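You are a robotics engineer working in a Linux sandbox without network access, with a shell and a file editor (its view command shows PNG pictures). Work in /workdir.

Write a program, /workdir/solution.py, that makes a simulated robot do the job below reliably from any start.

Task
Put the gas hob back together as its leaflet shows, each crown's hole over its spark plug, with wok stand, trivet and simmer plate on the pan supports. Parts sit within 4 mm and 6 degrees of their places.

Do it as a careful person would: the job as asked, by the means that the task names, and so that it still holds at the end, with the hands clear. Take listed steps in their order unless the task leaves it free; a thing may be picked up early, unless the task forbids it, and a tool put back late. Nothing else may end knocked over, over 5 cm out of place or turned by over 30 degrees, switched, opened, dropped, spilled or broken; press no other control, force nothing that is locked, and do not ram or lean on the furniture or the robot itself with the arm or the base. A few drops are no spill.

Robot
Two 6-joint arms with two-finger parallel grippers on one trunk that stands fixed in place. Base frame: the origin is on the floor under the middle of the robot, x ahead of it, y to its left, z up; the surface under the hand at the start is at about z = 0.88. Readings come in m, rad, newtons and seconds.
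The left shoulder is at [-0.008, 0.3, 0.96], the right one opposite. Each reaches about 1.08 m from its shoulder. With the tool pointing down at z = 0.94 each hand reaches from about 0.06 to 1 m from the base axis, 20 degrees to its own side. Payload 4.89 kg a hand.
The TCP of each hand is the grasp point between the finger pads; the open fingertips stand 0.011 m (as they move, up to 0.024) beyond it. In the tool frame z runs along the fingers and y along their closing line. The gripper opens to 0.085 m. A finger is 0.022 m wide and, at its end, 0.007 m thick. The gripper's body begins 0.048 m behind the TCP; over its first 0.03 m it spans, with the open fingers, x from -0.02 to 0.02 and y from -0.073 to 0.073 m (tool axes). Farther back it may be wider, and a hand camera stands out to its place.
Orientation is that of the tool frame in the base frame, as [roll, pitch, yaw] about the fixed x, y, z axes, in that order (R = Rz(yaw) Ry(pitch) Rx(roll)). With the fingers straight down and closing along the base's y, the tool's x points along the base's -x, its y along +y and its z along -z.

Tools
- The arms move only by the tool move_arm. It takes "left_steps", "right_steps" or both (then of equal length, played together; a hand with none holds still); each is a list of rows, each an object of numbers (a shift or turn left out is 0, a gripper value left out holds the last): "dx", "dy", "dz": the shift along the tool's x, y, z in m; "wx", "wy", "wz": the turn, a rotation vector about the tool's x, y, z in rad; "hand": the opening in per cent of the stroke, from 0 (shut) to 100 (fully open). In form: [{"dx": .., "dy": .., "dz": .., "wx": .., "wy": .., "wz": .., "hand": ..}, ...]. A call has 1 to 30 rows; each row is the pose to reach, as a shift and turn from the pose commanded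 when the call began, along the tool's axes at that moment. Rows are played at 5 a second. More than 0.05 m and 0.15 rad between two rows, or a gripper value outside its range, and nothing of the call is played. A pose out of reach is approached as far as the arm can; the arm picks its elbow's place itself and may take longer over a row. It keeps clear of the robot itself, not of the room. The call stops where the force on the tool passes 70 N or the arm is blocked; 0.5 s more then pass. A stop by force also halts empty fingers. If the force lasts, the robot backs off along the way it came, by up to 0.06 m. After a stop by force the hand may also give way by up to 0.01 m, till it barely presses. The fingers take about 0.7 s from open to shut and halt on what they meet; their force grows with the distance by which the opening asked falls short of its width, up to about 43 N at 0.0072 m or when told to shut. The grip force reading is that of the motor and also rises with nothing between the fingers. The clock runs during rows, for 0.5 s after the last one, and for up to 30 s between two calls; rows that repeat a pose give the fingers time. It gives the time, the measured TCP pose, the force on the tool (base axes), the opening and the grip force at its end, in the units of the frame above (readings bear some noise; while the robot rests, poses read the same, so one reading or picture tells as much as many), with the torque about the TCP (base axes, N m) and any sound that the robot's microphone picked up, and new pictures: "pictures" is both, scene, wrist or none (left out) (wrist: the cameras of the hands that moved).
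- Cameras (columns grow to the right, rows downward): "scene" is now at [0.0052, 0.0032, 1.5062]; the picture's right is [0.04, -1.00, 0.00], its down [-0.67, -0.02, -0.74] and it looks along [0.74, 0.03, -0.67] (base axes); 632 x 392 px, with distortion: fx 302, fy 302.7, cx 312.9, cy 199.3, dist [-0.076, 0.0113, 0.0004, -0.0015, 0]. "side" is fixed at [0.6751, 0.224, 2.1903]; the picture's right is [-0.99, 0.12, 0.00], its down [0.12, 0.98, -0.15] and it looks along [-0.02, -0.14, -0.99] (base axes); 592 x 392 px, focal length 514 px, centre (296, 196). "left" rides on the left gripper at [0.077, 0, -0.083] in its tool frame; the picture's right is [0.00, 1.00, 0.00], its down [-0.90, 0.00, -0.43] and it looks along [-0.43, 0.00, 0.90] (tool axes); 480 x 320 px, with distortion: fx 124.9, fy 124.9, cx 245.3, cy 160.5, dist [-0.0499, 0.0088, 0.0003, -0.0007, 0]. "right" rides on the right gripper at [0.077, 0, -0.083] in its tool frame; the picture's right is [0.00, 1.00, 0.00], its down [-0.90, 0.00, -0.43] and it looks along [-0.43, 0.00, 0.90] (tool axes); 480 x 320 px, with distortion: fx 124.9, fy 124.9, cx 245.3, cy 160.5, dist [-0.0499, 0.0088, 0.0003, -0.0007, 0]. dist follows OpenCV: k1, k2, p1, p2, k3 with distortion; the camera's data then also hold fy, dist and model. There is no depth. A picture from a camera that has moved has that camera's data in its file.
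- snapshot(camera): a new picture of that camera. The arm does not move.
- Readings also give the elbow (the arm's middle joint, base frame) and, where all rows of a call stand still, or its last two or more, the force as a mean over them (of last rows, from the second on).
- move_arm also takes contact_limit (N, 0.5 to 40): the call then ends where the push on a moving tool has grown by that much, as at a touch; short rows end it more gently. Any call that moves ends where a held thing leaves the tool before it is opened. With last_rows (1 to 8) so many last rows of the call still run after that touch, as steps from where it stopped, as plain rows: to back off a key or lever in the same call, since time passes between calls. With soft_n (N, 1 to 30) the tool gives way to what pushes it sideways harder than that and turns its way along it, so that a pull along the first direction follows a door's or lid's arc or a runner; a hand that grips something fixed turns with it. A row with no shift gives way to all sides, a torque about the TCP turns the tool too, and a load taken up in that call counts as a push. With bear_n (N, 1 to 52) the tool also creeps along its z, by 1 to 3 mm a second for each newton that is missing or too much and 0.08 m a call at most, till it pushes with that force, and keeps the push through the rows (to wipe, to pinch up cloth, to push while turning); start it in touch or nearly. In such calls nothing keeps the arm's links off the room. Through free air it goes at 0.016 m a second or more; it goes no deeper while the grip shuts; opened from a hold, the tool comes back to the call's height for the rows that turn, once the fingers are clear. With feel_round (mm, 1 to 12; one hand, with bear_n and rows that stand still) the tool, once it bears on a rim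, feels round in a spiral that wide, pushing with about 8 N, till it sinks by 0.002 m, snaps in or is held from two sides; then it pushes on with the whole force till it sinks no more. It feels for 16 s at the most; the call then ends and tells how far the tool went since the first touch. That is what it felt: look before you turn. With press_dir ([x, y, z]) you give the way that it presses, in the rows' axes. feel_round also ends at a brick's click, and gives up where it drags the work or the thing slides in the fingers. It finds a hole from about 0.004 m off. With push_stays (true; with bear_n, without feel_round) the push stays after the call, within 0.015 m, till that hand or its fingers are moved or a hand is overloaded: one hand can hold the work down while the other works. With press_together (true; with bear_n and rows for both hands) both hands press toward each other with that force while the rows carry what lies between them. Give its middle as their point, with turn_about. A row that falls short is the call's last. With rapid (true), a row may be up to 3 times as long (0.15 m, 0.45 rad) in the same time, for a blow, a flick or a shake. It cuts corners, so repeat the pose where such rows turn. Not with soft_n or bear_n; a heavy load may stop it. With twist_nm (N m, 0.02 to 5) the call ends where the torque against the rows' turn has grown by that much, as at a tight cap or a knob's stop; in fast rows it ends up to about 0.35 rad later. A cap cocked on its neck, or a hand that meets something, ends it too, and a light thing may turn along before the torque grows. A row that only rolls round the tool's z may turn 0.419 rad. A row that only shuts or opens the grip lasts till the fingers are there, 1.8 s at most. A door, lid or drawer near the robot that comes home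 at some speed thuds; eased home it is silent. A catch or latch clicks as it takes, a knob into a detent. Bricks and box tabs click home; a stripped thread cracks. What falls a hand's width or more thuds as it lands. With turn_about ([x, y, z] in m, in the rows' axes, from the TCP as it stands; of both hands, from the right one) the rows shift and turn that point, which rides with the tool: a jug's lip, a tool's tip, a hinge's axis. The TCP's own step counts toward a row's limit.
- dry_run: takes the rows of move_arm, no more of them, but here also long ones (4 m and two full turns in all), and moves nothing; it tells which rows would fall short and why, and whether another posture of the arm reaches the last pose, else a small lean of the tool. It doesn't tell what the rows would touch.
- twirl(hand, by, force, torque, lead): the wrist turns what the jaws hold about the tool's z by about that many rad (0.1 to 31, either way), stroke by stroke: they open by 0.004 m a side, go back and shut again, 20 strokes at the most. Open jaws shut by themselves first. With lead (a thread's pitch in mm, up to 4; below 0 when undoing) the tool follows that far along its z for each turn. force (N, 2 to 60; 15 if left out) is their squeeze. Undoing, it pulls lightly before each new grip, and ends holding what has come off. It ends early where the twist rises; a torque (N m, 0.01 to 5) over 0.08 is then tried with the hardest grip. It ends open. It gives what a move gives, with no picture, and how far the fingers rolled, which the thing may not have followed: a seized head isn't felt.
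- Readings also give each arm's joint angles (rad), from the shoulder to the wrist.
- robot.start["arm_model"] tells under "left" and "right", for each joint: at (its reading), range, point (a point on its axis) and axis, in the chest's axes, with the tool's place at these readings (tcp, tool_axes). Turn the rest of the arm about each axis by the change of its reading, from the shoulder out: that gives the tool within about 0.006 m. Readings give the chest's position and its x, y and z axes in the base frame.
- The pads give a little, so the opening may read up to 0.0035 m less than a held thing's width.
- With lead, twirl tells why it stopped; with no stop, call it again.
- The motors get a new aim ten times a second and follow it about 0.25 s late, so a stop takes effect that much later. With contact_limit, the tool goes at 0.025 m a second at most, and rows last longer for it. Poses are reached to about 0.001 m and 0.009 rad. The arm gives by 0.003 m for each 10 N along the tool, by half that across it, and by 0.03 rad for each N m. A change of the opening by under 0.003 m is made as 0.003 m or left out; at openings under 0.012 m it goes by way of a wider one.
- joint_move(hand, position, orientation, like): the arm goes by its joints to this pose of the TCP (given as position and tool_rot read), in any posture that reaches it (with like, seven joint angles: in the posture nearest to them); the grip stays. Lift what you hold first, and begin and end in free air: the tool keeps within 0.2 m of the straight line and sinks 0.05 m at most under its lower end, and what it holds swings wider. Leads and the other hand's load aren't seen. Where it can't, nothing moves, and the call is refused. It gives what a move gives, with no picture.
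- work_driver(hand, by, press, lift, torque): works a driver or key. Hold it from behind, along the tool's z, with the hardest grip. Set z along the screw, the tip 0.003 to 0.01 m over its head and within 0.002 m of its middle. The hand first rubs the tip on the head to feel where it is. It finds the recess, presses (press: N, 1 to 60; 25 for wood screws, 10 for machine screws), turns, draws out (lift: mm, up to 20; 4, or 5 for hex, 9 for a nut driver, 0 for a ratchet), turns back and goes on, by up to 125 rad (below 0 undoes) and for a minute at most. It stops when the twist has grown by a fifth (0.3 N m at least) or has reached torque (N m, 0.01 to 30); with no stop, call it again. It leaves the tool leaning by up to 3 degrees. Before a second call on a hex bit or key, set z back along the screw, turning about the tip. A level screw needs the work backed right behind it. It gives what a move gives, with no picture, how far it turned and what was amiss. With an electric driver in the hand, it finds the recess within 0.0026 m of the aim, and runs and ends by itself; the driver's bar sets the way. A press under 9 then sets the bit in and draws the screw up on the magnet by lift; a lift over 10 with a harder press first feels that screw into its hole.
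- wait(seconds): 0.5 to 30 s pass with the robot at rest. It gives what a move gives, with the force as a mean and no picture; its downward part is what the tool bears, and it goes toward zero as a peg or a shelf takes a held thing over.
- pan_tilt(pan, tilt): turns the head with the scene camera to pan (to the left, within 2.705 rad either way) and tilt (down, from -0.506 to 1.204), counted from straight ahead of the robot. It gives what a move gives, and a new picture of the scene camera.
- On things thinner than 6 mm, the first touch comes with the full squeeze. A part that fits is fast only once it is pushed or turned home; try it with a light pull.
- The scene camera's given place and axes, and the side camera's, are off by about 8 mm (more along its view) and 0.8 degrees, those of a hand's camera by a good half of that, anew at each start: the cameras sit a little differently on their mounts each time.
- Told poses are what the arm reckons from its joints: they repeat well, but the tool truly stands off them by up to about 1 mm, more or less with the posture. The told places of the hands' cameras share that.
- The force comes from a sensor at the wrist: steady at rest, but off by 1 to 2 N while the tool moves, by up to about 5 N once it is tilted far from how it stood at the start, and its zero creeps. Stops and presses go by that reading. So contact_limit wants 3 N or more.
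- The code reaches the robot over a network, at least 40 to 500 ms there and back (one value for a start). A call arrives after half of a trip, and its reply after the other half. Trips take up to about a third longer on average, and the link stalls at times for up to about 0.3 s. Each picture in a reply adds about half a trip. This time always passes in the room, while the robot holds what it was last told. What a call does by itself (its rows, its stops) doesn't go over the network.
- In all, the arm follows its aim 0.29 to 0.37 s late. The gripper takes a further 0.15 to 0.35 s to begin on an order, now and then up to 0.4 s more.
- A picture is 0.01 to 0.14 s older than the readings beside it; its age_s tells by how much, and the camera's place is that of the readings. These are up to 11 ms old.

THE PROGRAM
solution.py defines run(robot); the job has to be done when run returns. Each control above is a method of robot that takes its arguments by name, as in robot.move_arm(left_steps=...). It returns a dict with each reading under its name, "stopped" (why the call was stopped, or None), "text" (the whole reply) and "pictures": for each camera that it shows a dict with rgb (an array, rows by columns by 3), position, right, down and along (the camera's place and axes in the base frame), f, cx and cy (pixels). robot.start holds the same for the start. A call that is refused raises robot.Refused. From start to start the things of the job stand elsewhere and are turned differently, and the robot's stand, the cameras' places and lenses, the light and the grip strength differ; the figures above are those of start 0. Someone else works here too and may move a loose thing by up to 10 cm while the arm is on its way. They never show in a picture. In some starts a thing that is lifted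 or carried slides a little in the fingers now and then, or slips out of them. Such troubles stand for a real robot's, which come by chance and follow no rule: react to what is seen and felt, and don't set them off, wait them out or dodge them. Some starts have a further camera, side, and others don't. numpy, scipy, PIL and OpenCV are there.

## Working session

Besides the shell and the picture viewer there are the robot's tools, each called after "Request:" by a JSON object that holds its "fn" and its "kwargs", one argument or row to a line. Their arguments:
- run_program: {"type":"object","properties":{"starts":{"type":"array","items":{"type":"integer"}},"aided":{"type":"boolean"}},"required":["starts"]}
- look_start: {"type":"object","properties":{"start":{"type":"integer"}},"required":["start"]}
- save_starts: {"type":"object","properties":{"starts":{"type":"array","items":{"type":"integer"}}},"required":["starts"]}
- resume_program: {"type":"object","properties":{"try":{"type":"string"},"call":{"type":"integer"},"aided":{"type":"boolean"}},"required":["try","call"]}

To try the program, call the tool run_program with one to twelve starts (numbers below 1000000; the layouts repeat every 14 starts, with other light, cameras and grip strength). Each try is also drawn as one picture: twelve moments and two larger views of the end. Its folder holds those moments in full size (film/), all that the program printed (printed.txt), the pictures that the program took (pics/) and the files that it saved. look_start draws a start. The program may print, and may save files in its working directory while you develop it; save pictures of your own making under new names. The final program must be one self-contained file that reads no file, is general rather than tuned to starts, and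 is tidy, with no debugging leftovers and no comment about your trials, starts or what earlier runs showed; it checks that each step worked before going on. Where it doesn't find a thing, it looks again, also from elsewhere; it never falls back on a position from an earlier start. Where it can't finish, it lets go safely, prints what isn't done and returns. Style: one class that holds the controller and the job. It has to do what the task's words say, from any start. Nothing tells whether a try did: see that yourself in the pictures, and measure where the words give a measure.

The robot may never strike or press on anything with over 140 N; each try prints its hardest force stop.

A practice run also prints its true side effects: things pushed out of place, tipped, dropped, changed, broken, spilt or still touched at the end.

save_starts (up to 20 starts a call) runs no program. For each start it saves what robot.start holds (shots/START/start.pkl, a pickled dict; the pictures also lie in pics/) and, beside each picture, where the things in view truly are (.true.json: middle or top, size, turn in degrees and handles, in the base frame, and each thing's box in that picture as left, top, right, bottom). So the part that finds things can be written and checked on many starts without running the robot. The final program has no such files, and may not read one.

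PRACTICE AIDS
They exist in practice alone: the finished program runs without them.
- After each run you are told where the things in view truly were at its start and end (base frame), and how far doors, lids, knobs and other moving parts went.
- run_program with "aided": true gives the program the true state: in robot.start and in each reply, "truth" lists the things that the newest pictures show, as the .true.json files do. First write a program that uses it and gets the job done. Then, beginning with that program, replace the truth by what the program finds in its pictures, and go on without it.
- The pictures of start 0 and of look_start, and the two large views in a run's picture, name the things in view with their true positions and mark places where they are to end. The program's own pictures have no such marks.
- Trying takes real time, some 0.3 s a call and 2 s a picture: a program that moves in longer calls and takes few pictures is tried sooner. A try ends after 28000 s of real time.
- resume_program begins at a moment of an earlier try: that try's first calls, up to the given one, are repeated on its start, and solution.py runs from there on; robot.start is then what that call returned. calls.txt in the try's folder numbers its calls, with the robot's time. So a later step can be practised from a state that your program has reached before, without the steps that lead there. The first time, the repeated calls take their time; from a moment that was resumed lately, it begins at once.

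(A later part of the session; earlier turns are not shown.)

Request:
{"fn": "run_program", "kwargs": {
  "starts": [126,127,128,129,130,132,134,135,136,137,138,139],
  "aided": true
}}

```text
start 126: the program ran to its end; ended at 1156 s after 381 calls; force stops 0; side effects: none; picture: runs/046_start126/film.png
truly, at the start (base frame, m): medium burner crown middle [0.909, 0.172, 0.889], turned 86.0 degrees; medium burner cap middle [0.809, -0.062, 0.882], turned -90.0 degrees; wok burner crown middle [0.665, 0.255, 0.891], turned -98.0 degrees; wok centre cap middle [0.613, 0.06, 0.882], turned -90.0 degrees; wok burner ring middle [0.615, -0.028, 0.883], turned -90.0 degrees; large burner crown middle [0.795, 0.093, 0.889], turned -153.0 degrees; large burner cap middle [0.738, -0.013, 0.882], turned -90.0 degrees; small burner crown middle [0.536, 0.148, 0.89], turned -10.0 degrees; small burner cap middle [0.839, -0.002, 0.882], turned -90.0 degrees; left pan support middle [1.031, -0.28, 1.077], turned -89.0 degrees; right pan support middle [1.031, -0.561, 1.078], turned -90.0 degrees; wok stand middle [0.4, 0.252, 0.901], turned -77.0 degrees; brass trivet middle [0.454, 0.015, 0.888], turned -93.0 degrees; simmer plate middle [0.364, 0.103, 0.89], turned 133.0 degrees; hood fan switch middle [0.614, -0.326, 1.609], slid to 0.0 (shut 0.0, open 0.028)
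truly, at the end (base frame, m): medium burner crown middle [0.856, -0.24, 0.9], turned -27.0 degrees; medium burner cap middle [0.856, -0.239, 0.91], turned -90.0 degrees; wok burner crown middle [0.655, -0.228, 0.904], turned -90.0 degrees; wok centre cap middle [0.655, -0.229, 0.915], turned -91.0 degrees; wok burner ring middle [0.655, -0.228, 0.916], turned -92.0 degrees; large burner crown middle [0.853, -0.553, 0.9], turned -20.0 degrees; large burner cap middle [0.851, -0.551, 0.91], turned -92.0 degrees; small burner crown middle [0.654, -0.553, 0.897], turned -16.0 degrees; small burner cap middle [0.654, -0.553, 0.908], turned -90.0 degrees; left pan support middle [0.755, -0.269, 0.909], turned -91.0 degrees; right pan support middle [0.754, -0.552, 0.907], turned -90.0 degrees; wok stand middle [0.658, -0.22, 0.947], turned -91.0 degrees; brass trivet middle [0.653, -0.553, 0.933], turned -90.0 degrees; simmer plate middle [0.845, -0.544, 0.934], turned -89.0 degrees; large burner knob middle [0.533, -0.57, 0.896], turned to 0.0 degrees (shut 0.0, open 270.0); small burner knob middle [0.533, -0.51, 0.896], turned to 0.0 degrees (shut 0.0, open 270.0)
truly, parts that move: hood fan switch slides from 0 (shut) to 28 (open) mm: 0 at the start, 0 to 0 on the way, 0 at the end; large burner knob turns from 0 (shut) to 270 (open) degrees: 0 at the start, 0 to 0 on the way, 0 at the end; small burner knob turns from 0 (shut) to 270 (open) degrees: 0 at the start, 0 to 0 on the way, 0 at the end; medium burner knob turns from 0 (shut) to 270 (open) degrees: 0 at the start, 0 to 0 on the way, 0 at the end; wok burner knob turns from 0 (shut) to 270 (open) degrees: 0 at the start, 0 to 0 on the way, 0 at the end; top pan unit pan drawer slides from 0 (shut) to 475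 (open) mm: 0 at the start, 0 to 0 on the way, 0 at the end; gas cock turns from 90 (shut) to 0 (open) degrees: 90 at the start, 90 to 90 on the way, 90 at the end; kettle lid turns from 0 (shut) to 82 (open) degrees: -0 at the start, -0 to -0 on the way, -0 at the end
The hob is back together.

start 127: the program ran to its end; ended at 1276 s after 391 calls; force stops 0; side effects: none; picture: runs/046_start127/film.png
truly, at the start (base frame, m): medium burner crown middle [0.914, 0.178, 0.889], turned 154.0 degrees; medium burner cap middle [0.809, -0.012, 0.882], turned -90.0 degrees; wok burner crown middle [0.672, 0.297, 0.891], turned -90.0 degrees; wok centre cap middle [0.518, 0.272, 0.882], turned 19.0 degrees; wok burner ring middle [0.589, 0.048, 0.883], turned 83.0 degrees; large burner crown middle [0.795, 0.144, 0.889], turned -153.0 degrees; large burner cap middle [0.738, 0.037, 0.882], turned -90.0 degrees; small burner crown middle [0.559, 0.171, 0.89], turned -27.0 degrees; small burner cap middle [0.839, 0.048, 0.882], turned -90.0 degrees; left pan support middle [1.031, -0.23, 1.077], turned -89.0 degrees; right pan support middle [1.031, -0.51, 1.078], turned -90.0 degrees; wok stand middle [0.352, 0.309, 0.901], turned -84.0 degrees; brass trivet middle [0.44, 0.048, 0.888], turned -90.0 degrees; simmer plate middle [0.359, 0.129, 0.89], turned 142.0 degrees; hood fan switch middle [0.614, -0.276, 1.609], slid to 0.0 (shut 0.0, open 0.028)
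truly, at the end (base frame, m): medium burner crown middle [0.858, -0.19, 0.9], turned -28.0 degrees; medium burner cap middle [0.856, -0.19, 0.91], turned -90.0 degrees; wok burner crown middle [0.656, -0.178, 0.904], turned -88.0 degrees; wok centre cap middle [0.657, -0.178, 0.915], turned 15.0 degrees; wok burner ring middle [0.657, -0.177, 0.916], turned 82.0 degrees; large burner crown middle [0.854, -0.503, 0.9], turned -18.0 degrees; large burner cap middle [0.853, -0.502, 0.91], turned -84.0 degrees; small burner crown middle [0.654, -0.503, 0.897], turned -15.0 degrees; small burner cap middle [0.655, -0.503, 0.908], turned -90.0 degrees; left pan support middle [0.756, -0.22, 0.909], turned -91.0 degrees; right pan support middle [0.756, -0.502, 0.907], turned -90.0 degrees; wok stand middle [0.657, -0.172, 0.947], turned -91.0 degrees; brass trivet middle [0.655, -0.503, 0.933], turned -89.0 degrees; simmer plate middle [0.846, -0.494, 0.934], turned -89.0 degrees; large burner knob middle [0.533, -0.52, 0.896], turned to 0.0 degrees (shut 0.0, open 270.0); small burner knob middle [0.533, -0.46, 0.896], turned to 0.0 degrees (shut 0.0, open 270.0)
truly, parts that move: hood fan switch slides from 0 (shut) to 28 (open) mm: 0 at the start, 0 to 0 on the way, 0 at the end; large burner knob turns from 0 (shut) to 270 (open) degrees: 0 at the start, 0 to 0 on the way, 0 at the end; small burner knob turns from 0 (shut) to 270 (open) degrees: 0 at the start, 0 to 0 on the way, 0 at the end; medium burner knob turns from 0 (shut) to 270 (open) degrees: 0 at the start, 0 to 0 on the way, 0 at the end; wok burner knob turns from 0 (shut) to 270 (open) degrees: 0 at the start, 0 to 0 on the way, 0 at the end; top pan unit pan drawer slides from 0 (shut) to 475 (open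) mm: 0 at the start, 0 to 0 on the way, 0 at the end; gas cock turns from 90 (shut) to 0 (open) degrees: 90 at the start, 90 to 90 on the way, 90 at the end; kettle lid turns from 0 (shut) to 82 (open) degrees: -0 at the start, -0 to -0 on the way, -0 at the end
The hob is back together.

start 128: the program ran to its end; ended at 1353 s after 428 calls; force stops 0; side effects: none; picture: runs/046_start128/film.png
truly, at the start (base frame, m): medium burner crown middle [0.91, 0.338, 0.889], turned -175.0 degrees; medium burner cap middle [0.827, 0.098, 0.882], turned -94.0 degrees; wok burner crown middle [0.65, 0.443, 0.891], turned -89.0 degrees; wok centre cap middle [0.54, 0.42, 0.882], turned 8.0 degrees; wok burner ring middle [0.615, 0.122, 0.883], turned -90.0 degrees; large burner crown middle [0.795, 0.243, 0.889], turned -153.0 degrees; large burner cap middle [0.738, 0.137, 0.882], turned -90.0 degrees; small burner crown middle [0.546, 0.322, 0.89], turned -12.0 degrees; small burner cap middle [0.938, 0.244, 0.882], turned -148.0 degrees; left pan support middle [1.031, -0.13, 1.077], turned -89.0 degrees; right pan support middle [1.031, -0.411, 1.078], turned -90.0 degrees; wok stand middle [0.346, 0.406, 0.901], turned -80.0 degrees; brass trivet middle [0.47, 0.172, 0.888], turned -106.0 degrees; simmer plate middle [0.347, 0.233, 0.89], turned 135.0 degrees; soap bar middle [0.66, 0.293, 0.893], turned -36.0 degrees; hob leaflet middle [0.498, 0.667, 1.014], turned -14.0 degrees
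truly, at the end (base frame, m): medium burner crown middle [0.856, -0.089, 0.9], turned -28.0 degrees; medium burner cap middle [0.857, -0.09, 0.91], turned -94.0 degrees; wok burner crown middle [0.655, -0.077, 0.904], turned -87.0 degrees; wok centre cap middle [0.655, -0.077, 0.916], turned 9.0 degrees; wok burner ring middle [0.655, -0.076, 0.917], turned -90.0 degrees; large burner crown middle [0.854, -0.403, 0.9], turned -20.0 degrees; large burner cap middle [0.852, -0.402, 0.91], turned -97.0 degrees; small burner crown middle [0.653, -0.403, 0.897], turned -16.0 degrees; small burner cap middle [0.653, -0.402, 0.908], turned -147.0 degrees; left pan support middle [0.756, -0.119, 0.909], turned -91.0 degrees; right pan support middle [0.755, -0.402, 0.907], turned -90.0 degrees; wok stand middle [0.658, -0.071, 0.947], turned -91.0 degrees; brass trivet middle [0.654, -0.402, 0.933], turned -89.0 degrees; simmer plate middle [0.845, -0.394, 0.934], turned -89.0 degrees; large burner knob middle [0.533, -0.42, 0.896], turned to 0.0 degrees (shut 0.0, open 270.0); hob leaflet middle [0.498, 0.667, 1.014], turned -14.0 degrees
truly, parts that move: large burner knob turns from 0 (shut) to 270 (open) degrees: 0 at the start, 0 to 0 on the way, 0 at the end; small burner knob turns from 0 (shut) to 270 (open) degrees: 0 at the start, 0 to 0 on the way, 0 at the end; medium burner knob turns from 0 (shut) to 270 (open) degrees: 0 at the start, 0 to 0 on the way, 0 at the end; wok burner knob turns from 0 (shut) to 270 (open) degrees: 0 at the start, 0 to 0 on the way, 0 at the end; top pan unit pan drawer slides from 0 (shut) to 475 (open) mm: 0 at the start, 0 to 0 on the way, 0 at the end; gas cock turns from 90 (shut) to 0 (open) degrees: 90 at the start, 90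 to 90 on the way, 90 at the end; kettle switch turns from 0 (shut) to 14 (open) degrees: 0 at the start, 0 to 0 on the way, 0 at the end
The hob is back together.

start 129: the program ran to its end; ended at 1202 s after 410 calls; force stops 0; side effects: none; picture: runs/046_start129/film.png
truly, at the start (base frame, m): medium burner crown middle [0.918, 0.2, 0.889], turned -25.0 degrees; medium burner cap middle [0.809, 0.038, 0.882], turned -90.0 degrees; wok burner crown middle [0.577, 0.379, 0.891], turned -72.0 degrees; wok centre cap middle [0.574, 0.165, 0.882], turned -90.0 degrees; wok burner ring middle [0.577, 0.077, 0.883], turned -90.0 degrees; large burner crown middle [0.795, 0.193, 0.889], turned -153.0 degrees; large burner cap middle [0.722, 0.067, 0.882], turned -90.0 degrees; small burner crown middle [0.552, 0.238, 0.89], turned 2.0 degrees; small burner cap middle [0.839, 0.098, 0.882], turned -90.0 degrees; left pan support middle [1.031, -0.18, 1.077], turned -89.0 degrees; right pan support middle [1.031, -0.461, 1.078], turned -90.0 degrees; wok stand middle [0.361, 0.353, 0.901], turned -81.0 degrees; brass trivet middle [0.436, 0.096, 0.888], turned -91.0 degrees; simmer plate middle [0.351, 0.171, 0.89], turned 131.0 degrees
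truly, at the end (base frame, m): medium burner crown middle [0.856, -0.139, 0.9], turned -28.0 degrees; medium burner cap middle [0.856, -0.139, 0.91], turned -90.0 degrees; wok burner crown middle [0.657, -0.126, 0.904], turned -88.0 degrees; wok centre cap middle [0.657, -0.125, 0.915], turned -90.0 degrees; wok burner ring middle [0.656, -0.126, 0.916], turned -91.0 degrees; large burner crown middle [0.853, -0.453, 0.9], turned -20.0 degrees; large burner cap middle [0.851, -0.451, 0.91], turned -90.0 degrees; small burner crown middle [0.654, -0.452, 0.897], turned -16.0 degrees; small burner cap middle [0.654, -0.452, 0.908], turned -90.0 degrees; left pan support middle [0.755, -0.17, 0.909], turned -91.0 degrees; right pan support middle [0.754, -0.452, 0.907], turned -90.0 degrees; wok stand middle [0.657, -0.121, 0.947], turned -91.0 degrees; brass trivet middle [0.654, -0.453, 0.933], turned -90.0 degrees; simmer plate middle [0.846, -0.444, 0.934], turned -90.0 degrees; large burner knob middle [0.533, -0.47, 0.896], turned to 0.0 degrees (shut 0.0, open 270.0); small burner knob middle [0.533, -0.41, 0.896], turned to 0.0 degrees (shut 0.0, open 270.0)
truly, parts that move: large burner knob turns from 0 (shut) to 270 (open) degrees: 0 at the start, 0 to 0 on the way, 0 at the end; small burner knob turns from 0 (shut) to 270 (open) degrees: 0 at the start, 0 to 0 on the way, 0 at the end; medium burner knob turns from 0 (shut) to 270 (open) degrees: 0 at the start, 0 to 0 on the way, 0 at the end; wok burner knob turns from 0 (shut) to 270 (open) degrees: 0 at the start, 0 to 0 on the way, 0 at the end; top pan unit pan drawer slides from 0 (shut) to 475 (open) mm: 0 at the start, 0 to 0 on the way, 0 at the end; gas cock turns from 90 (shut) to 0 (open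) degrees: 90 at the start, 90 to 90 on the way, 90 at the end; kettle switch turns from 0 (shut) to 14 (open) degrees: 0 at the start, 0 to 0 on the way, 0 at the end
The hob is back together.

start 130: the program ran to its end; ended at 1195 s after 410 calls; force stops 0; side effects: none; picture: runs/046_start130/film.png
truly, at the start (base frame, m): medium burner crown middle [0.887, 0.215, 0.889], turned 175.0 degrees; medium burner cap middle [0.809, 0.038, 0.882], turned -90.0 degrees; wok burner crown middle [0.673, 0.347, 0.891], turned -90.0 degrees; wok centre cap middle [0.557, 0.308, 0.882], turned 149.0 degrees; wok burner ring middle [0.605, 0.082, 0.883], turned -93.0 degrees; large burner crown middle [0.795, 0.193, 0.889], turned -153.0 degrees; large burner cap middle [0.738, 0.087, 0.882], turned -90.0 degrees; small burner crown middle [0.544, 0.223, 0.89], turned 8.0 degrees; small burner cap middle [0.839, 0.098, 0.882], turned -90.0 degrees; left pan support middle [1.031, -0.18, 1.077], turned -89.0 degrees; right pan support middle [1.031, -0.461, 1.078], turned -90.0 degrees; wok stand middle [0.407, 0.341, 0.901], turned -84.0 degrees; brass trivet middle [0.453, 0.117, 0.888], turned -77.0 degrees; simmer plate middle [0.359, 0.192, 0.89], turned 132.0 degrees; soap bar middle [0.66, 0.243, 0.893], turned -36.0 degrees; hob leaflet middle [0.507, 0.627, 1.014], turned -23.0 degrees
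truly, at the end (base frame, m): medium burner crown middle [0.856, -0.14, 0.9], turned -28.0 degrees; medium burner cap middle [0.856, -0.14, 0.91], turned -90.0 degrees; wok burner crown middle [0.655, -0.127, 0.904], turned -89.0 degrees; wok centre cap middle [0.655, -0.127, 0.916], turned 150.0 degrees; wok burner ring middle [0.655, -0.127, 0.916], turned -93.0 degrees; large burner crown middle [0.854, -0.453, 0.9], turned -18.0 degrees; large burner cap middle [0.851, -0.452, 0.91], turned -83.0 degrees; small burner crown middle [0.654, -0.452, 0.897], turned -15.0 degrees; small burner cap middle [0.653, -0.452, 0.908], turned -92.0 degrees; left pan support middle [0.755, -0.17, 0.909], turned -91.0 degrees; right pan support middle [0.754, -0.452, 0.907], turned -90.0 degrees; wok stand middle [0.657, -0.122, 0.947], turned -91.0 degrees; brass trivet middle [0.653, -0.452, 0.933], turned -91.0 degrees; simmer plate middle [0.846, -0.443, 0.934], turned -89.0 degrees; large burner knob middle [0.533, -0.47, 0.896], turned to 0.0 degrees (shut 0.0, open 270.0); small burner knob middle [0.533, -0.41, 0.896], turned to 0.0 degrees (shut 0.0, open 270.0)
truly, parts that move: large burner knob turns from 0 (shut) to 270 (open) degrees: 0 at the start, 0 to 0 on the way, 0 at the end; small burner knob turns from 0 (shut) to 270 (open) degrees: 0 at the start, 0 to 0 on the way, 0 at the end; medium burner knob turns from 0 (shut) to 270 (open) degrees: 0 at the start, 0 to 0 on the way, 0 at the end; wok burner knob turns from 0 (shut) to 270 (open) degrees: 0 at the start, 0 to 0 on the way, 0 at the end; top pan unit pan drawer slides from 0 (shut) to 475 (open) mm: 0 at the start, 0 to 0 on the way, 0 at the end; gas cock turns from 90 (shut) to 0 (open)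 degrees: 90 at the start, 90 to 90 on the way, 90 at the end; kettle lid turns from 0 (shut) to 82 (open) degrees: -0 at the start, -0 to -0 on the way, -0 at the end
The hob is back together.

start 132: the program ran to its end; ended at 1343 s after 439 calls; force stops 0; side effects: none; picture: runs/046_start132/film.png
truly, at the start (base frame, m): medium burner crown middle [0.918, 0.237, 0.889], turned -117.0 degrees; medium burner cap middle [0.809, 0.038, 0.882], turned -90.0 degrees; wok burner crown middle [0.673, 0.347, 0.891], turned -90.0 degrees; wok centre cap middle [0.613, 0.16, 0.882], turned -90.0 degrees; wok burner ring middle [0.615, 0.072, 0.883], turned -90.0 degrees; large burner crown middle [0.795, 0.193, 0.889], turned -153.0 degrees; large burner cap middle [0.738, 0.087, 0.882], turned -90.0 degrees; small burner crown middle [0.544, 0.208, 0.89], turned 4.0 degrees; small burner cap middle [0.839, 0.098, 0.882], turned -90.0 degrees; left pan support middle [1.031, -0.18, 1.077], turned -89.0 degrees; right pan support middle [1.031, -0.461, 1.078], turned -90.0 degrees; wok stand middle [0.377, 0.352, 0.901], turned -83.0 degrees; brass trivet middle [0.451, 0.118, 0.888], turned -91.0 degrees; simmer plate middle [0.376, 0.21, 0.89], turned 150.0 degrees; medium burner knob middle [0.533, -0.29, 0.896], turned to 0.0 degrees (shut 0.0, open 270.0); wok burner knob middle [0.533, -0.35, 0.896], turned to 0.0 degrees (shut 0.0, open 270.0)
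truly, at the end (base frame, m): medium burner crown middle [0.856, -0.139, 0.9], turned -28.0 degrees; medium burner cap middle [0.856, -0.139, 0.91], turned -90.0 degrees; wok burner crown middle [0.655, -0.127, 0.904], turned -88.0 degrees; wok centre cap middle [0.656, -0.127, 0.915], turned -91.0 degrees; wok burner ring middle [0.655, -0.126, 0.917], turned -88.0 degrees; large burner crown middle [0.853, -0.452, 0.9], turned -20.0 degrees; large burner cap middle [0.852, -0.45, 0.91], turned -82.0 degrees; small burner crown middle [0.654, -0.452, 0.897], turned -16.0 degrees; small burner cap middle [0.654, -0.452, 0.908], turned -90.0 degrees; left pan support middle [0.755, -0.169, 0.909], turned -91.0 degrees; right pan support middle [0.755, -0.451, 0.907], turned -90.0 degrees; wok stand middle [0.657, -0.121, 0.947], turned -91.0 degrees; brass trivet middle [0.655, -0.452, 0.933], turned -91.0 degrees; simmer plate middle [0.846, -0.443, 0.934], turned -90.0 degrees; large burner knob middle [0.533, -0.47, 0.896], turned to 0.0 degrees (shut 0.0, open 270.0); small burner knob middle [0.533, -0.41, 0.896], turned to 0.0 degrees (shut 0.0, open 270.0)
truly, parts that move: medium burner knob turns from 0 (shut) to 270 (open) degrees: 0 at the start, 0 to 0 on the way, 0 at the end; wok burner knob turns from 0 (shut) to 270 (open) degrees: 0 at the start, 0 to 0 on the way, 0 at the end; large burner knob turns from 0 (shut) to 270 (open) degrees: 0 at the start, 0 to 0 on the way, 0 at the end; small burner knob turns from 0 (shut) to 270 (open) degrees: 0 at the start, 0 to 0 on the way, 0 at the end; top pan unit pan drawer slides from 0 (shut) to 475 (open) mm: 0 at the start, 0 to 0 on the way, 0 at the end; gas cock turns from 90 (shut) to 0 (open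) degrees: 90 at the start, 90 to 90 on the way, 90 at the end
The hob is back together.

start 134: the program ran to its end; ended at 1176 s after 396 calls; force stops 0; side effects: none; picture: runs/046_start134/film.png
truly, at the start (base frame, m): medium burner crown middle [0.921, 0.173, 0.889], turned 114.0 degrees; medium burner cap middle [0.809, -0.062, 0.882], turned -90.0 degrees; wok burner crown middle [0.672, 0.247, 0.891], turned -90.0 degrees; wok centre cap middle [0.541, 0.272, 0.882], turned -73.0 degrees; wok burner ring middle [0.608, -0.02, 0.883], turned -92.0 degrees; large burner crown middle [0.808, 0.095, 0.889], turned -162.0 degrees; large burner cap middle [0.738, -0.013, 0.882], turned -90.0 degrees; small burner crown middle [0.531, 0.151, 0.89], turned 0.0 degrees; small burner cap middle [0.839, -0.002, 0.882], turned -90.0 degrees; left pan support middle [1.031, -0.28, 1.077], turned -89.0 degrees; right pan support middle [1.031, -0.56, 1.078], turned -90.0 degrees; wok stand middle [0.406, 0.244, 0.901], turned -92.0 degrees; brass trivet middle [0.44, 0.002, 0.888], turned -91.0 degrees; simmer plate middle [0.369, 0.091, 0.89], turned 134.0 degrees; medium burner knob middle [0.533, -0.39, 0.896], turned to 0.0 degrees (shut 0.0, open 270.0)
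truly, at the end (base frame, m): medium burner crown middle [0.858, -0.239, 0.9], turned -28.0 degrees; medium burner cap middle [0.856, -0.239, 0.91], turned -90.0 degrees; wok burner crown middle [0.656, -0.227, 0.904], turned -87.0 degrees; wok centre cap middle [0.655, -0.226, 0.916], turned -73.0 degrees; wok burner ring middle [0.655, -0.227, 0.916], turned -91.0 degrees; large burner crown middle [0.853, -0.553, 0.9], turned -19.0 degrees; large burner cap middle [0.853, -0.551, 0.91], turned -82.0 degrees; small burner crown middle [0.655, -0.552, 0.897], turned -15.0 degrees; small burner cap middle [0.655, -0.552, 0.908], turned -90.0 degrees; left pan support middle [0.756, -0.269, 0.909], turned -91.0 degrees; right pan support middle [0.756, -0.552, 0.907], turned -90.0 degrees; wok stand middle [0.658, -0.221, 0.947], turned -90.0 degrees; brass trivet middle [0.655, -0.553, 0.933], turned -89.0 degrees; simmer plate middle [0.846, -0.543, 0.934], turned -89.0 degrees; large burner knob middle [0.533, -0.57, 0.896], turned to 0.0 degrees (shut 0.0, open 270.0); small burner knob middle [0.533, -0.51, 0.896], turned to 0.0 degrees (shut 0.0, open 270.0)
truly, parts that move: medium burner knob turns from 0 (shut) to 270 (open) degrees: 0 at the start, 0 to 0 on the way, 0 at the end; large burner knob turns from 0 (shut) to 270 (open) degrees: 0 at the start, 0 to 0 on the way, 0 at the end; small burner knob turns from 0 (shut) to 270 (open) degrees: 0 at the start, 0 to 0 on the way, 0 at the end; wok burner knob turns from 0 (shut) to 270 (open) degrees: 0 at the start, 0 to 0 on the way, 0 at the end; top pan unit pan drawer slides from 0 (shut) to 475 (open) mm: 0 at the start, 0 to 0 on the way, 0 at the end; gas cock turns from 90 (shut) to 0 (open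) degrees: 90 at the start, 90 to 90 on the way, 90 at the end; kettle lid turns from 0 (shut) to 82 (open) degrees: -0 at the start, -0 to -0 on the way, -0 at the end
The hob is back together.

start 135: the program ran to its end; ended at 1138 s after 351 calls; force stops 0; side effects: none; picture: runs/046_start135/film.png
truly, at the start (base frame, m): medium burner crown middle [0.898, -0.476, 0.889], turned 47.0 degrees; medium burner cap middle [0.705, -0.51, 0.882], turned -135.0 degrees; wok burner crown middle [0.849, -0.167, 0.891], turned -136.0 degrees; wok centre cap middle [0.764, -0.09, 0.882], turned 25.0 degrees; wok burner ring middle [0.592, -0.348, 0.883], turned -135.0 degrees; large burner crown middle [0.809, -0.392, 0.889], turned 158.0 degrees; large burner cap middle [0.689, -0.425, 0.882], turned -135.0 degrees; small burner crown middle [0.658, -0.219, 0.89], turned -43.0 degrees; small burner cap middle [0.769, -0.488, 0.882], turned -135.0 degrees; left pan support middle [0.709, -0.821, 1.077], turned -134.0 degrees; right pan support middle [0.51, -1.019, 1.078], turned -135.0 degrees; wok stand middle [0.622, 0.031, 0.901], turned -136.0 degrees; brass trivet middle [0.518, -0.21, 0.888], turned -139.0 degrees; simmer plate middle [0.519, -0.093, 0.89], turned 108.0 degrees; medium burner knob middle [0.278, -0.547, 0.896], turned to 0.0 degrees (shut 0.0, open 270.0); wok burner knob middle [0.236, -0.589, 0.896], turned to 0.0 degrees (shut 0.0, open 270.0)
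truly, at the end (base frame, m): medium burner crown middle [0.614, -0.668, 0.9], turned -72.0 degrees; medium burner cap middle [0.613, -0.668, 0.91], turned -135.0 degrees; wok burner crown middle [0.48, -0.517, 0.904], turned -133.0 degrees; wok centre cap middle [0.48, -0.518, 0.916], turned 25.0 degrees; wok burner ring middle [0.481, -0.517, 0.917], turned -135.0 degrees; large burner crown middle [0.39, -0.888, 0.9], turned -65.0 degrees; large burner cap middle [0.391, -0.886, 0.91], turned -142.0 degrees; small burner crown middle [0.248, -0.748, 0.897], turned -60.0 degrees; small burner cap middle [0.249, -0.747, 0.908], turned -135.0 degrees; left pan support middle [0.52, -0.618, 0.909], turned -136.0 degrees; right pan support middle [0.32, -0.818, 0.907], turned -135.0 degrees; wok stand middle [0.486, -0.515, 0.947], turned -135.0 degrees; brass trivet middle [0.249, -0.747, 0.933], turned -136.0 degrees; simmer plate middle [0.391, -0.876, 0.934], turned -134.0 degrees; medium burner knob middle [0.278, -0.547, 0.896], turned to 0.0 degrees (shut 0.0, open 270.0); wok burner knob middle [0.236, -0.589, 0.896], turned to 0.0 degrees (shut 0.0, open 270.0)
truly, parts that move: medium burner knob turns from 0 (shut) to 270 (open) degrees: 0 at the start, 0 to 0 on the way, 0 at the end; wok burner knob turns from 0 (shut) to 270 (open) degrees: 0 at the start, 0 to 0 on the way, 0 at the end; top pan unit pan drawer slides from 0 (shut) to 475 (open) mm: 0 at the start, 0 to 0 on the way, 0 at the end; large burner knob turns from 0 (shut) to 270 (open) degrees: 0 at the start, 0 to 0 on the way, 0 at the end; small burner knob turns from 0 (shut) to 270 (open) degrees: 0 at the start, 0 to 0 on the way, 0 at the end; gas cock turns from 90 (shut) to 0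 (open) degrees: 90 at the start, 90 to 90 on the way, 90 at the end; kettle switch turns from 0 (shut) to 14 (open) degrees: 0 at the start, 0 to 0 on the way, 0 at the end
The hob is back together.

start 136: the program ran to its end; ended at 1333 s after 438 calls; force stops 0; side effects: none; picture: runs/046_start136/film.png
truly, at the start (base frame, m): medium burner crown middle [0.918, 0.195, 0.889], turned 89.0 degrees; medium burner cap middle [0.809, 0.038, 0.882], turned -90.0 degrees; wok burner crown middle [0.673, 0.347, 0.891], turned -90.0 degrees; wok centre cap middle [0.529, 0.383, 0.882], turned 31.0 degrees; wok burner ring middle [0.609, 0.086, 0.883], turned -93.0 degrees; large burner crown middle [0.795, 0.193, 0.889], turned -153.0 degrees; large burner cap middle [0.738, 0.087, 0.882], turned -90.0 degrees; small burner crown middle [0.555, 0.237, 0.89], turned 25.0 degrees; small burner cap middle [0.839, 0.098, 0.882], turned -90.0 degrees; left pan support middle [1.031, -0.18, 1.077], turned -89.0 degrees; right pan support middle [1.031, -0.461, 1.078], turned -90.0 degrees; wok stand middle [0.38, 0.353, 0.901], turned -78.0 degrees; brass trivet middle [0.468, 0.101, 0.888], turned -99.0 degrees; simmer plate middle [0.392, 0.2, 0.89], turned 117.0 degrees; medium burner knob middle [0.533, -0.29, 0.896], turned to 0.0 degrees (shut 0.0, open 270.0)
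truly, at the end (base frame, m): medium burner crown middle [0.856, -0.139, 0.9], turned -28.0 degrees; medium burner cap middle [0.856, -0.139, 0.91], turned -89.0 degrees; wok burner crown middle [0.657, -0.126, 0.904], turned -88.0 degrees; wok centre cap middle [0.657, -0.125, 0.915], turned 30.0 degrees; wok burner ring middle [0.657, -0.126, 0.916], turned -92.0 degrees; large burner crown middle [0.854, -0.453, 0.9], turned -18.0 degrees; large burner cap middle [0.852, -0.452, 0.91], turned -82.0 degrees; small burner crown middle [0.654, -0.453, 0.897], turned -15.0 degrees; small burner cap middle [0.654, -0.453, 0.908], turned -91.0 degrees; left pan support middle [0.755, -0.17, 0.909], turned -91.0 degrees; right pan support middle [0.755, -0.453, 0.907], turned -90.0 degrees; wok stand middle [0.657, -0.121, 0.947], turned -91.0 degrees; brass trivet middle [0.654, -0.453, 0.933], turned -90.0 degrees; simmer plate middle [0.845, -0.443, 0.934], turned -89.0 degrees; large burner knob middle [0.533, -0.47, 0.896], turned to 0.0 degrees (shut 0.0, open 270.0); small burner knob middle [0.533, -0.41, 0.896], turned to 0.0 degrees (shut 0.0, open 270.0)
truly, parts that move: medium burner knob turns from 0 (shut) to 270 (open) degrees: 0 at the start, 0 to 0 on the way, 0 at the end; large burner knob turns from 0 (shut) to 270 (open) degrees: 0 at the start, 0 to 0 on the way, 0 at the end; small burner knob turns from 0 (shut) to 270 (open) degrees: 0 at the start, 0 to 0 on the way, 0 at the end; wok burner knob turns from 0 (shut) to 270 (open) degrees: 0 at the start, 0 to 0 on the way, 0 at the end; top pan unit pan drawer slides from 0 (shut) to 475 (open) mm: 0 at the start, 0 to 0 on the way, 0 at the end; gas cock turns from 90 (shut) to 0 (open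) degrees: 90 at the start, 90 to 90 on the way, 90 at the end; kettle lid turns from 0 (shut) to 82 (open) degrees: -0 at the start, -0 to -0 on the way, -0 at the end
The hob is back together.

start 137: the program ran to its end; ended at 1150 s after 424 calls; force stops 0; side effects: none; picture: runs/046_start137/film.png
truly, at the start (base frame, m): medium burner crown middle [0.911, 0.251, 0.889], turned -14.0 degrees; medium burner cap middle [0.809, 0.088, 0.882], turned -90.0 degrees; wok burner crown middle [0.664, 0.414, 0.891], turned -92.0 degrees; wok centre cap middle [0.541, 0.36, 0.882], turned -41.0 degrees; wok burner ring middle [0.587, 0.13, 0.883], turned -100.0 degrees; large burner crown middle [0.795, 0.243, 0.889], turned -153.0 degrees; large burner cap middle [0.738, 0.137, 0.882], turned -90.0 degrees; small burner crown middle [0.531, 0.285, 0.89], turned -3.0 degrees; small burner cap middle [0.839, 0.148, 0.882], turned -90.0 degrees; left pan support middle [1.031, -0.13, 1.077], turned -89.0 degrees; right pan support middle [1.031, -0.411, 1.078], turned -90.0 degrees; wok stand middle [0.41, 0.42, 0.901], turned -90.0 degrees; brass trivet middle [0.422, 0.19, 0.888], turned -55.0 degrees; simmer plate middle [0.358, 0.292, 0.89], turned 142.0 degrees; soap bar middle [0.66, 0.293, 0.893], turned -36.0 degrees
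truly, at the end (base frame, m): medium burner crown middle [0.856, -0.09, 0.9], turned -28.0 degrees; medium burner cap middle [0.857, -0.091, 0.91], turned -90.0 degrees; wok burner crown middle [0.656, -0.076, 0.904], turned -88.0 degrees; wok centre cap middle [0.657, -0.076, 0.915], turned -42.0 degrees; wok burner ring middle [0.657, -0.075, 0.916], turned -101.0 degrees; large burner crown middle [0.854, -0.403, 0.9], turned -19.0 degrees; large burner cap middle [0.851, -0.402, 0.91], turned -98.0 degrees; small burner crown middle [0.653, -0.403, 0.897], turned -16.0 degrees; small burner cap middle [0.653, -0.402, 0.908], turned -90.0 degrees; left pan support middle [0.751, -0.116, 0.909], turned -90.0 degrees; right pan support middle [0.754, -0.402, 0.907], turned -90.0 degrees; wok stand middle [0.655, -0.071, 0.947], turned -90.0 degrees; brass trivet middle [0.653, -0.403, 0.933], turned -90.0 degrees; simmer plate middle [0.845, -0.394, 0.934], turned -89.0 degrees; large burner knob middle [0.533, -0.42, 0.896], turned to 0.0 degrees (shut 0.0, open 270.0); hob leaflet middle [0.511, 0.643, 1.014], turned -7.0 degrees
truly, parts that move: large burner knob turns from 0 (shut) to 270 (open) degrees: 0 at the start, 0 to 0 on the way, 0 at the end; small burner knob turns from 0 (shut) to 270 (open) degrees: 0 at the start, 0 to 0 on the way, 0 at the end; medium burner knob turns from 0 (shut) to 270 (open) degrees: 0 at the start, 0 to 0 on the way, 0 at the end; wok burner knob turns from 0 (shut) to 270 (open) degrees: 0 at the start, 0 to 0 on the way, 0 at the end; top pan unit pan drawer slides from 0 (shut) to 475 (open) mm: 0 at the start, 0 to 0 on the way, 0 at the end; gas cock turns from 90 (shut) to 0 (open) degrees: 90 at the start, 90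 to 90 on the way, 90 at the end
The hob is back together.

start 138: the program ran to its end; ended at 145 s after 39 calls; force stops 0; side effects: none; picture: runs/046_start138/film.png
truly, at the start (base frame, m): medium burner crown middle [0.921, -0.469, 0.889], turned -113.0 degrees; medium burner cap middle [0.705, -0.51, 0.882], turned -135.0 degrees; wok burner crown middle [0.827, -0.195, 0.891], turned -135.0 degrees; wok centre cap middle [0.744, -0.087, 0.882], turned 145.0 degrees; wok burner ring middle [0.592, -0.348, 0.883], turned -135.0 degrees; large burner crown middle [0.805, -0.39, 0.889], turned 162.0 degrees; large burner cap middle [0.689, -0.425, 0.882], turned -135.0 degrees; small burner crown middle [0.671, -0.176, 0.89], turned -30.0 degrees; small burner cap middle [0.769, -0.488, 0.882], turned -135.0 degrees; left pan support middle [0.709, -0.821, 1.077], turned -134.0 degrees; right pan support middle [0.51, -1.019, 1.078], turned -135.0 degrees; wok stand middle [0.638, 0.007, 0.901], turned -132.0 degrees; brass trivet middle [0.528, -0.208, 0.888], turned -129.0 degrees; simmer plate middle [0.511, -0.095, 0.89], turned 87.0 degrees; medium burner knob middle [0.278, -0.547, 0.896], turned to 0.0 degrees (shut 0.0, open 270.0); wok burner knob middle [0.236, -0.589, 0.896], turned to 0.0 degrees (shut 0.0, open 270.0)
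truly, at the end (base frame, m): medium burner crown middle [0.614, -0.669, 0.9], turned -72.0 degrees; medium burner cap middle [0.705, -0.51, 0.882], turned -135.0 degrees; wok burner crown middle [0.827, -0.195, 0.891], turned -135.0 degrees; wok centre cap middle [0.744, -0.087, 0.882], turned 145.0 degrees; wok burner ring middle [0.592, -0.348, 0.883], turned -135.0 degrees; large burner crown middle [0.805, -0.39, 0.889], turned 162.0 degrees; large burner cap middle [0.689, -0.425, 0.882], turned -135.0 degrees; small burner crown middle [0.671, -0.176, 0.89], turned -30.0 degrees; small burner cap middle [0.769, -0.488, 0.882], turned -135.0 degrees; left pan support middle [0.709, -0.821, 1.077], turned -134.0 degrees; right pan support middle [0.51, -1.019, 1.078], turned -135.0 degrees; wok stand middle [0.638, 0.007, 0.901], turned -132.0 degrees; brass trivet middle [0.528, -0.208, 0.888], turned -129.0 degrees; simmer plate middle [0.511, -0.095, 0.89], turned 87.0 degrees; soap bar middle [0.745, -0.259, 0.893], turned -81.0 degrees; steel wool scourer middle [0.861, -0.321, 0.896]
truly, parts that move: medium burner knob turns from 0 (shut) to 270 (open) degrees: 0 at the start, 0 to 0 on the way, 0 at the end; wok burner knob turns from 0 (shut) to 270 (open) degrees: 0 at the start, 0 to 0 on the way, 0 at the end; top pan unit pan drawer slides from 0 (shut) to 475 (open) mm: 0 at the start, 0 to 0 on the way, 0 at the end
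CAP ['wok ring', 'large cap', 'medium cap', 'small cap', 'wok cap', 'small crown', 'large crown', 'wok crown', 'trivet', 'simmer plate', 'wok stand', 'left pan support', 'right pan support']

start 139: the program ran to its end; ended at 1550 s after 510 calls; force stops 0; side effects: none; picture: runs/046_start139/film.png
truly, at the start (base frame, m): medium burner crown middle [0.914, 0.243, 0.889], turned 96.0 degrees; medium burner cap middle [0.809, 0.038, 0.882], turned -90.0 degrees; wok burner crown middle [0.602, 0.382, 0.891], turned -92.0 degrees; wok centre cap middle [0.608, 0.153, 0.882], turned -90.0 degrees; wok burner ring middle [0.611, 0.065, 0.883], turned -90.0 degrees; large burner crown middle [0.795, 0.193, 0.889], turned -153.0 degrees; large burner cap middle [0.738, 0.087, 0.882], turned -90.0 degrees; small burner crown middle [0.564, 0.261, 0.89], turned 37.0 degrees; small burner cap middle [0.839, 0.098, 0.882], turned -90.0 degrees; left pan support middle [1.031, -0.18, 1.077], turned -89.0 degrees; right pan support middle [1.031, -0.461, 1.078], turned -90.0 degrees; wok stand middle [0.384, 0.348, 0.901], turned -101.0 degrees; brass trivet middle [0.472, 0.133, 0.888], turned -92.0 degrees; simmer plate middle [0.367, 0.197, 0.89], turned 135.0 degrees; hood fan switch middle [0.614, -0.226, 1.609], slid to 0.0 (shut 0.0, open 0.028)
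truly, at the end (base frame, m): medium burner crown middle [0.856, -0.14, 0.9], turned -28.0 degrees; medium burner cap middle [0.856, -0.139, 0.91], turned -90.0 degrees; wok burner crown middle [0.655, -0.126, 0.904], turned -88.0 degrees; wok centre cap middle [0.656, -0.126, 0.915], turned -89.0 degrees; wok burner ring middle [0.656, -0.126, 0.916], turned -89.0 degrees; large burner crown middle [0.854, -0.452, 0.9], turned -20.0 degrees; large burner cap middle [0.852, -0.45, 0.91], turned -82.0 degrees; small burner crown middle [0.653, -0.453, 0.897], turned -15.0 degrees; small burner cap middle [0.653, -0.452, 0.908], turned -90.0 degrees; left pan support middle [0.755, -0.169, 0.909], turned -91.0 degrees; right pan support middle [0.756, -0.452, 0.907], turned -89.0 degrees; wok stand middle [0.656, -0.119, 0.947], turned -90.0 degrees; brass trivet middle [0.654, -0.452, 0.933], turned -89.0 degrees; simmer plate middle [0.846, -0.442, 0.934], turned -89.0 degrees; large burner knob middle [0.533, -0.47, 0.896], turned to 0.0 degrees (shut 0.0, open 270.0); small burner knob middle [0.533, -0.41, 0.896], turned to 0.0 degrees (shut 0.0, open 270.0)
truly, parts that move: hood fan switch slides from 0 (shut) to 28 (open) mm: 0 at the start, 0 to 0 on the way, 0 at the end; large burner knob turns from 0 (shut) to 270 (open) degrees: 0 at the start, 0 to 0 on the way, 0 at the end; small burner knob turns from 0 (shut) to 270 (open) degrees: 0 at the start, 0 to 0 on the way, 0 at the end; medium burner knob turns from 0 (shut) to 270 (open) degrees: 0 at the start, 0 to 0 on the way, 0 at the end; wok burner knob turns from 0 (shut) to 270 (open) degrees: 0 at the start, 0 to 0 on the way, 0 at the end; top pan unit pan drawer slides from 0 (shut) to 475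 (open) mm: 0 at the start, 0 to 0 on the way, 0 at the end; gas cock turns from 90 (shut) to 0 (open) degrees: 90 at the start, 90 to 90 on the way, 90 at the end
The hob is back together.
```

```bash
cd /workdir && ls && wc -l src/*.py && cat build.py && cat solution.py && cat devjob.py
```

```text
__pycache__
build.py
cal.py
dev.py
devjob.py
dropjob.py
ds.py
e1.py
e10.py
e2.py
e3.py
e4.py
e5.py
e6.py
e7.py
e8.py
e9.py
ed.py
hob.py
judge.py
lay.py
leaf_fit.pkl
leaf_top.npy
lib.py
m0right.npy
mock.py
mont.py
pics
rep.py
rep2.py
runs
shots
slides.py
solution.py
src
src_ctx5
src_ctx6
src_ctx7
src_ctx8
start0
t1.py
t10.py
t11.py
t12.py
t13.py
t14.py
t15.py
t16.py
t2.py
t3.py
t4.py
t40.py
t41.py
t42.py
t43.py
t44.py
t45.py
t46.py
t47.py
t48.py
t49.py
t5.py
t50.py
t51.py
t52.py
t53.py
t54.py
t55.py
t56.py
t57.py
t58.py
t6.py
t7.py
t8.py
t9.py
tab.py
v
wedgejob.py
   99 src/a_head.py
  142 src/a_parts.py
  178 src/b_motion.py
  186 src/c_camera.py
  225 src/d_room.py
  119 src/e_find.py
  274 src/f_carry.py
  115 src/g_cap.py
  128 src/h_supports.py
  101 src/i_job.py
 1567 total
import glob
s=''.join(open(f).read() for f in sorted(glob.glob('/workdir/src/?_*.py')))
open('/workdir/hob.py','w').write(s)
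import sys,os; sys.path.insert(0,'/workdir')
from devjob import *
def run(robot): go(robot,lambda J:J.run())
from dev import *
import inspect, traceback, warnings, time
warnings.simplefilter('ignore')
def f(v,k=1e3,d=1): return '('+' '.join(f'{x*k:.{d}f}' for x in v)+')'
class D(HobJob):
    cap=1750
    def __init__(s,robot):
        super().__init__(robot); s.V={}; s.T={}; s.cur=None; s.L=open('log.txt','w',buffering=1); s.t0=time.time()
    def where(s):
        return '/'.join([x.function for x in inspect.stack(0) if x.filename.endswith('hob.py') and x.function not in('play','follow','move','fit_all','carry','run','<listcomp>','look_down','work','attempt','hover','carry_large_cap','fit_support')][::-1][-3:])
    def tr(s,name,hand=None):
        t={t['name']:t for t in s.reply.get('truth',[]) if 'size' in t}.get(tn(name))
        if not t: return '-'
        c=s.K(t['centre']); y=t['yaw']-np.degrees(s.kyaw)
        return f"{f(c)} y{y:.0f} t{t['tilt']}"
    def K(s,c):
        if not hasattr(s,'kyaw'):
            import lib; s.n=int(os.getcwd().split('start')[-1])%14; s.KR,s.Kt=lib.toK(s.n); s.kyaw=np.arctan2(s.KR[1,0],s.KR[0,0])
        return s.KR.T@(np.array(c)-s.Kt)-[.7305,-.39,.88]
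    def note(s,*a):
        txt=' '.join(f(x,1) if isinstance(x,np.ndarray) else f'{x:.2f}' if isinstance(x,(float,np.floating)) else str(x) for x in a)
        s.L.write(f"{s.reply['time']:.0f} ## {txt} | {s.tr(s.cur) if s.cur else ''}\n")
    def play(s,hand,poses,width=None,pressing=False,**o):
        if time.time()-s.t0>240+4*s.reply['time']: raise KeyboardInterrupt
        r=super().play(hand,poses,width,pressing,**o); p,R=s.pose(hand)
        s.L.write(f"{s.reply['time']:.0f} {hand[0]} {s.where()} {f(p)} dz{(p[2]-poses[-1][0][2])*1e3:.1f} w{s.width(hand)*1e3:.1f} F{f(s.wrench(hand)[0],1,0)} {s.tr(s.cur) if s.cur else ''} {'FEEL '+s.reply['text'].split(chr(10))[0][:90] if 'feel_round' in o else ''}{'TOUCH' if r and 'changed by' in r else r or ''}{' SHORT' if not r and np.linalg.norm(p-poses[-1][0])>.006 else ''}\n")
        return r
    def view(s,name):
        v=super().view(name); v.truth={t['name']:t for t in s.reply.get('truth',[]) if 'size' in t}; v.time=s.reply['time']; s.V[f"{len(s.V):03d} {s.cur} {s.where()}"]=pack(v); return v
    def attempt(s,step,part):
        if s.reply['time']>s.cap: raise KeyboardInterrupt
        s.cur=part.name; s.note('CARRY',part.name,part.place*1e3 if part.place is not None else ''); r=super().attempt(step,part); s.dump(); return r
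    def take(s,part,w):
        s.note('take',w.hand,'cost',w.cost*1e3,'lean',np.degrees(np.arccos(min(1,-w.axes[2,2]))),'seen',part.place*1e3,part.angle/DEG,'to',w.goal*1e3,w.turn/DEG); return super().take(part,w)
    def search_astray(s,part,views,middle):
        r=super().search_astray(part,views,middle); t=views[0].truth.get(tn(part.name))
        s.H=getattr(s,'H',[]); s.H.append(dict(name=part.name,keys=[k for k in s.V][-len(views):],middle=middle,truth=t,state={k:(p.place,p.done) for k,p in s.parts.items()},sup=[x.done for x in s.supports])); pickle.dump(s.H,open('hunts.pkl','wb'))
        return r
    def fit_glass(s,h,V):
        e=super().fit_glass(h,V); a=s.arms[h]; s.note('cal',h,len(V),e,s.K(a.origin)*1e3,(a.yaw-s.kyaw)/DEG); return e
    def dump(s):
        s.note('real',time.time()-s.t0,time.process_time()); pickle.dump(dict(arms=s.arms,views=s.V,heights=s.heights),open('data.pkl','wb'))
def go(robot,body,cls=D):
    J=cls(robot)
    try: body(J)
    except KeyboardInterrupt: print('CAP',[t.name for t in (*J.parts.values(),*J.supports) if not t.done])
    except Exception: print(traceback.format_exc()[-700:])
    finally: J.dump()
def quick(J,hand):
    "skip the survey: places from the saved truth"
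    import t13
    J.find_hob(); J.K([0,0,0]); O=t13.setup(J.n); J.heights=O.heights
    for k,P in J.parts.items(): P.place,P.angle=O.parts[k].place,O.parts[k].angle
    J.use(hand)
```

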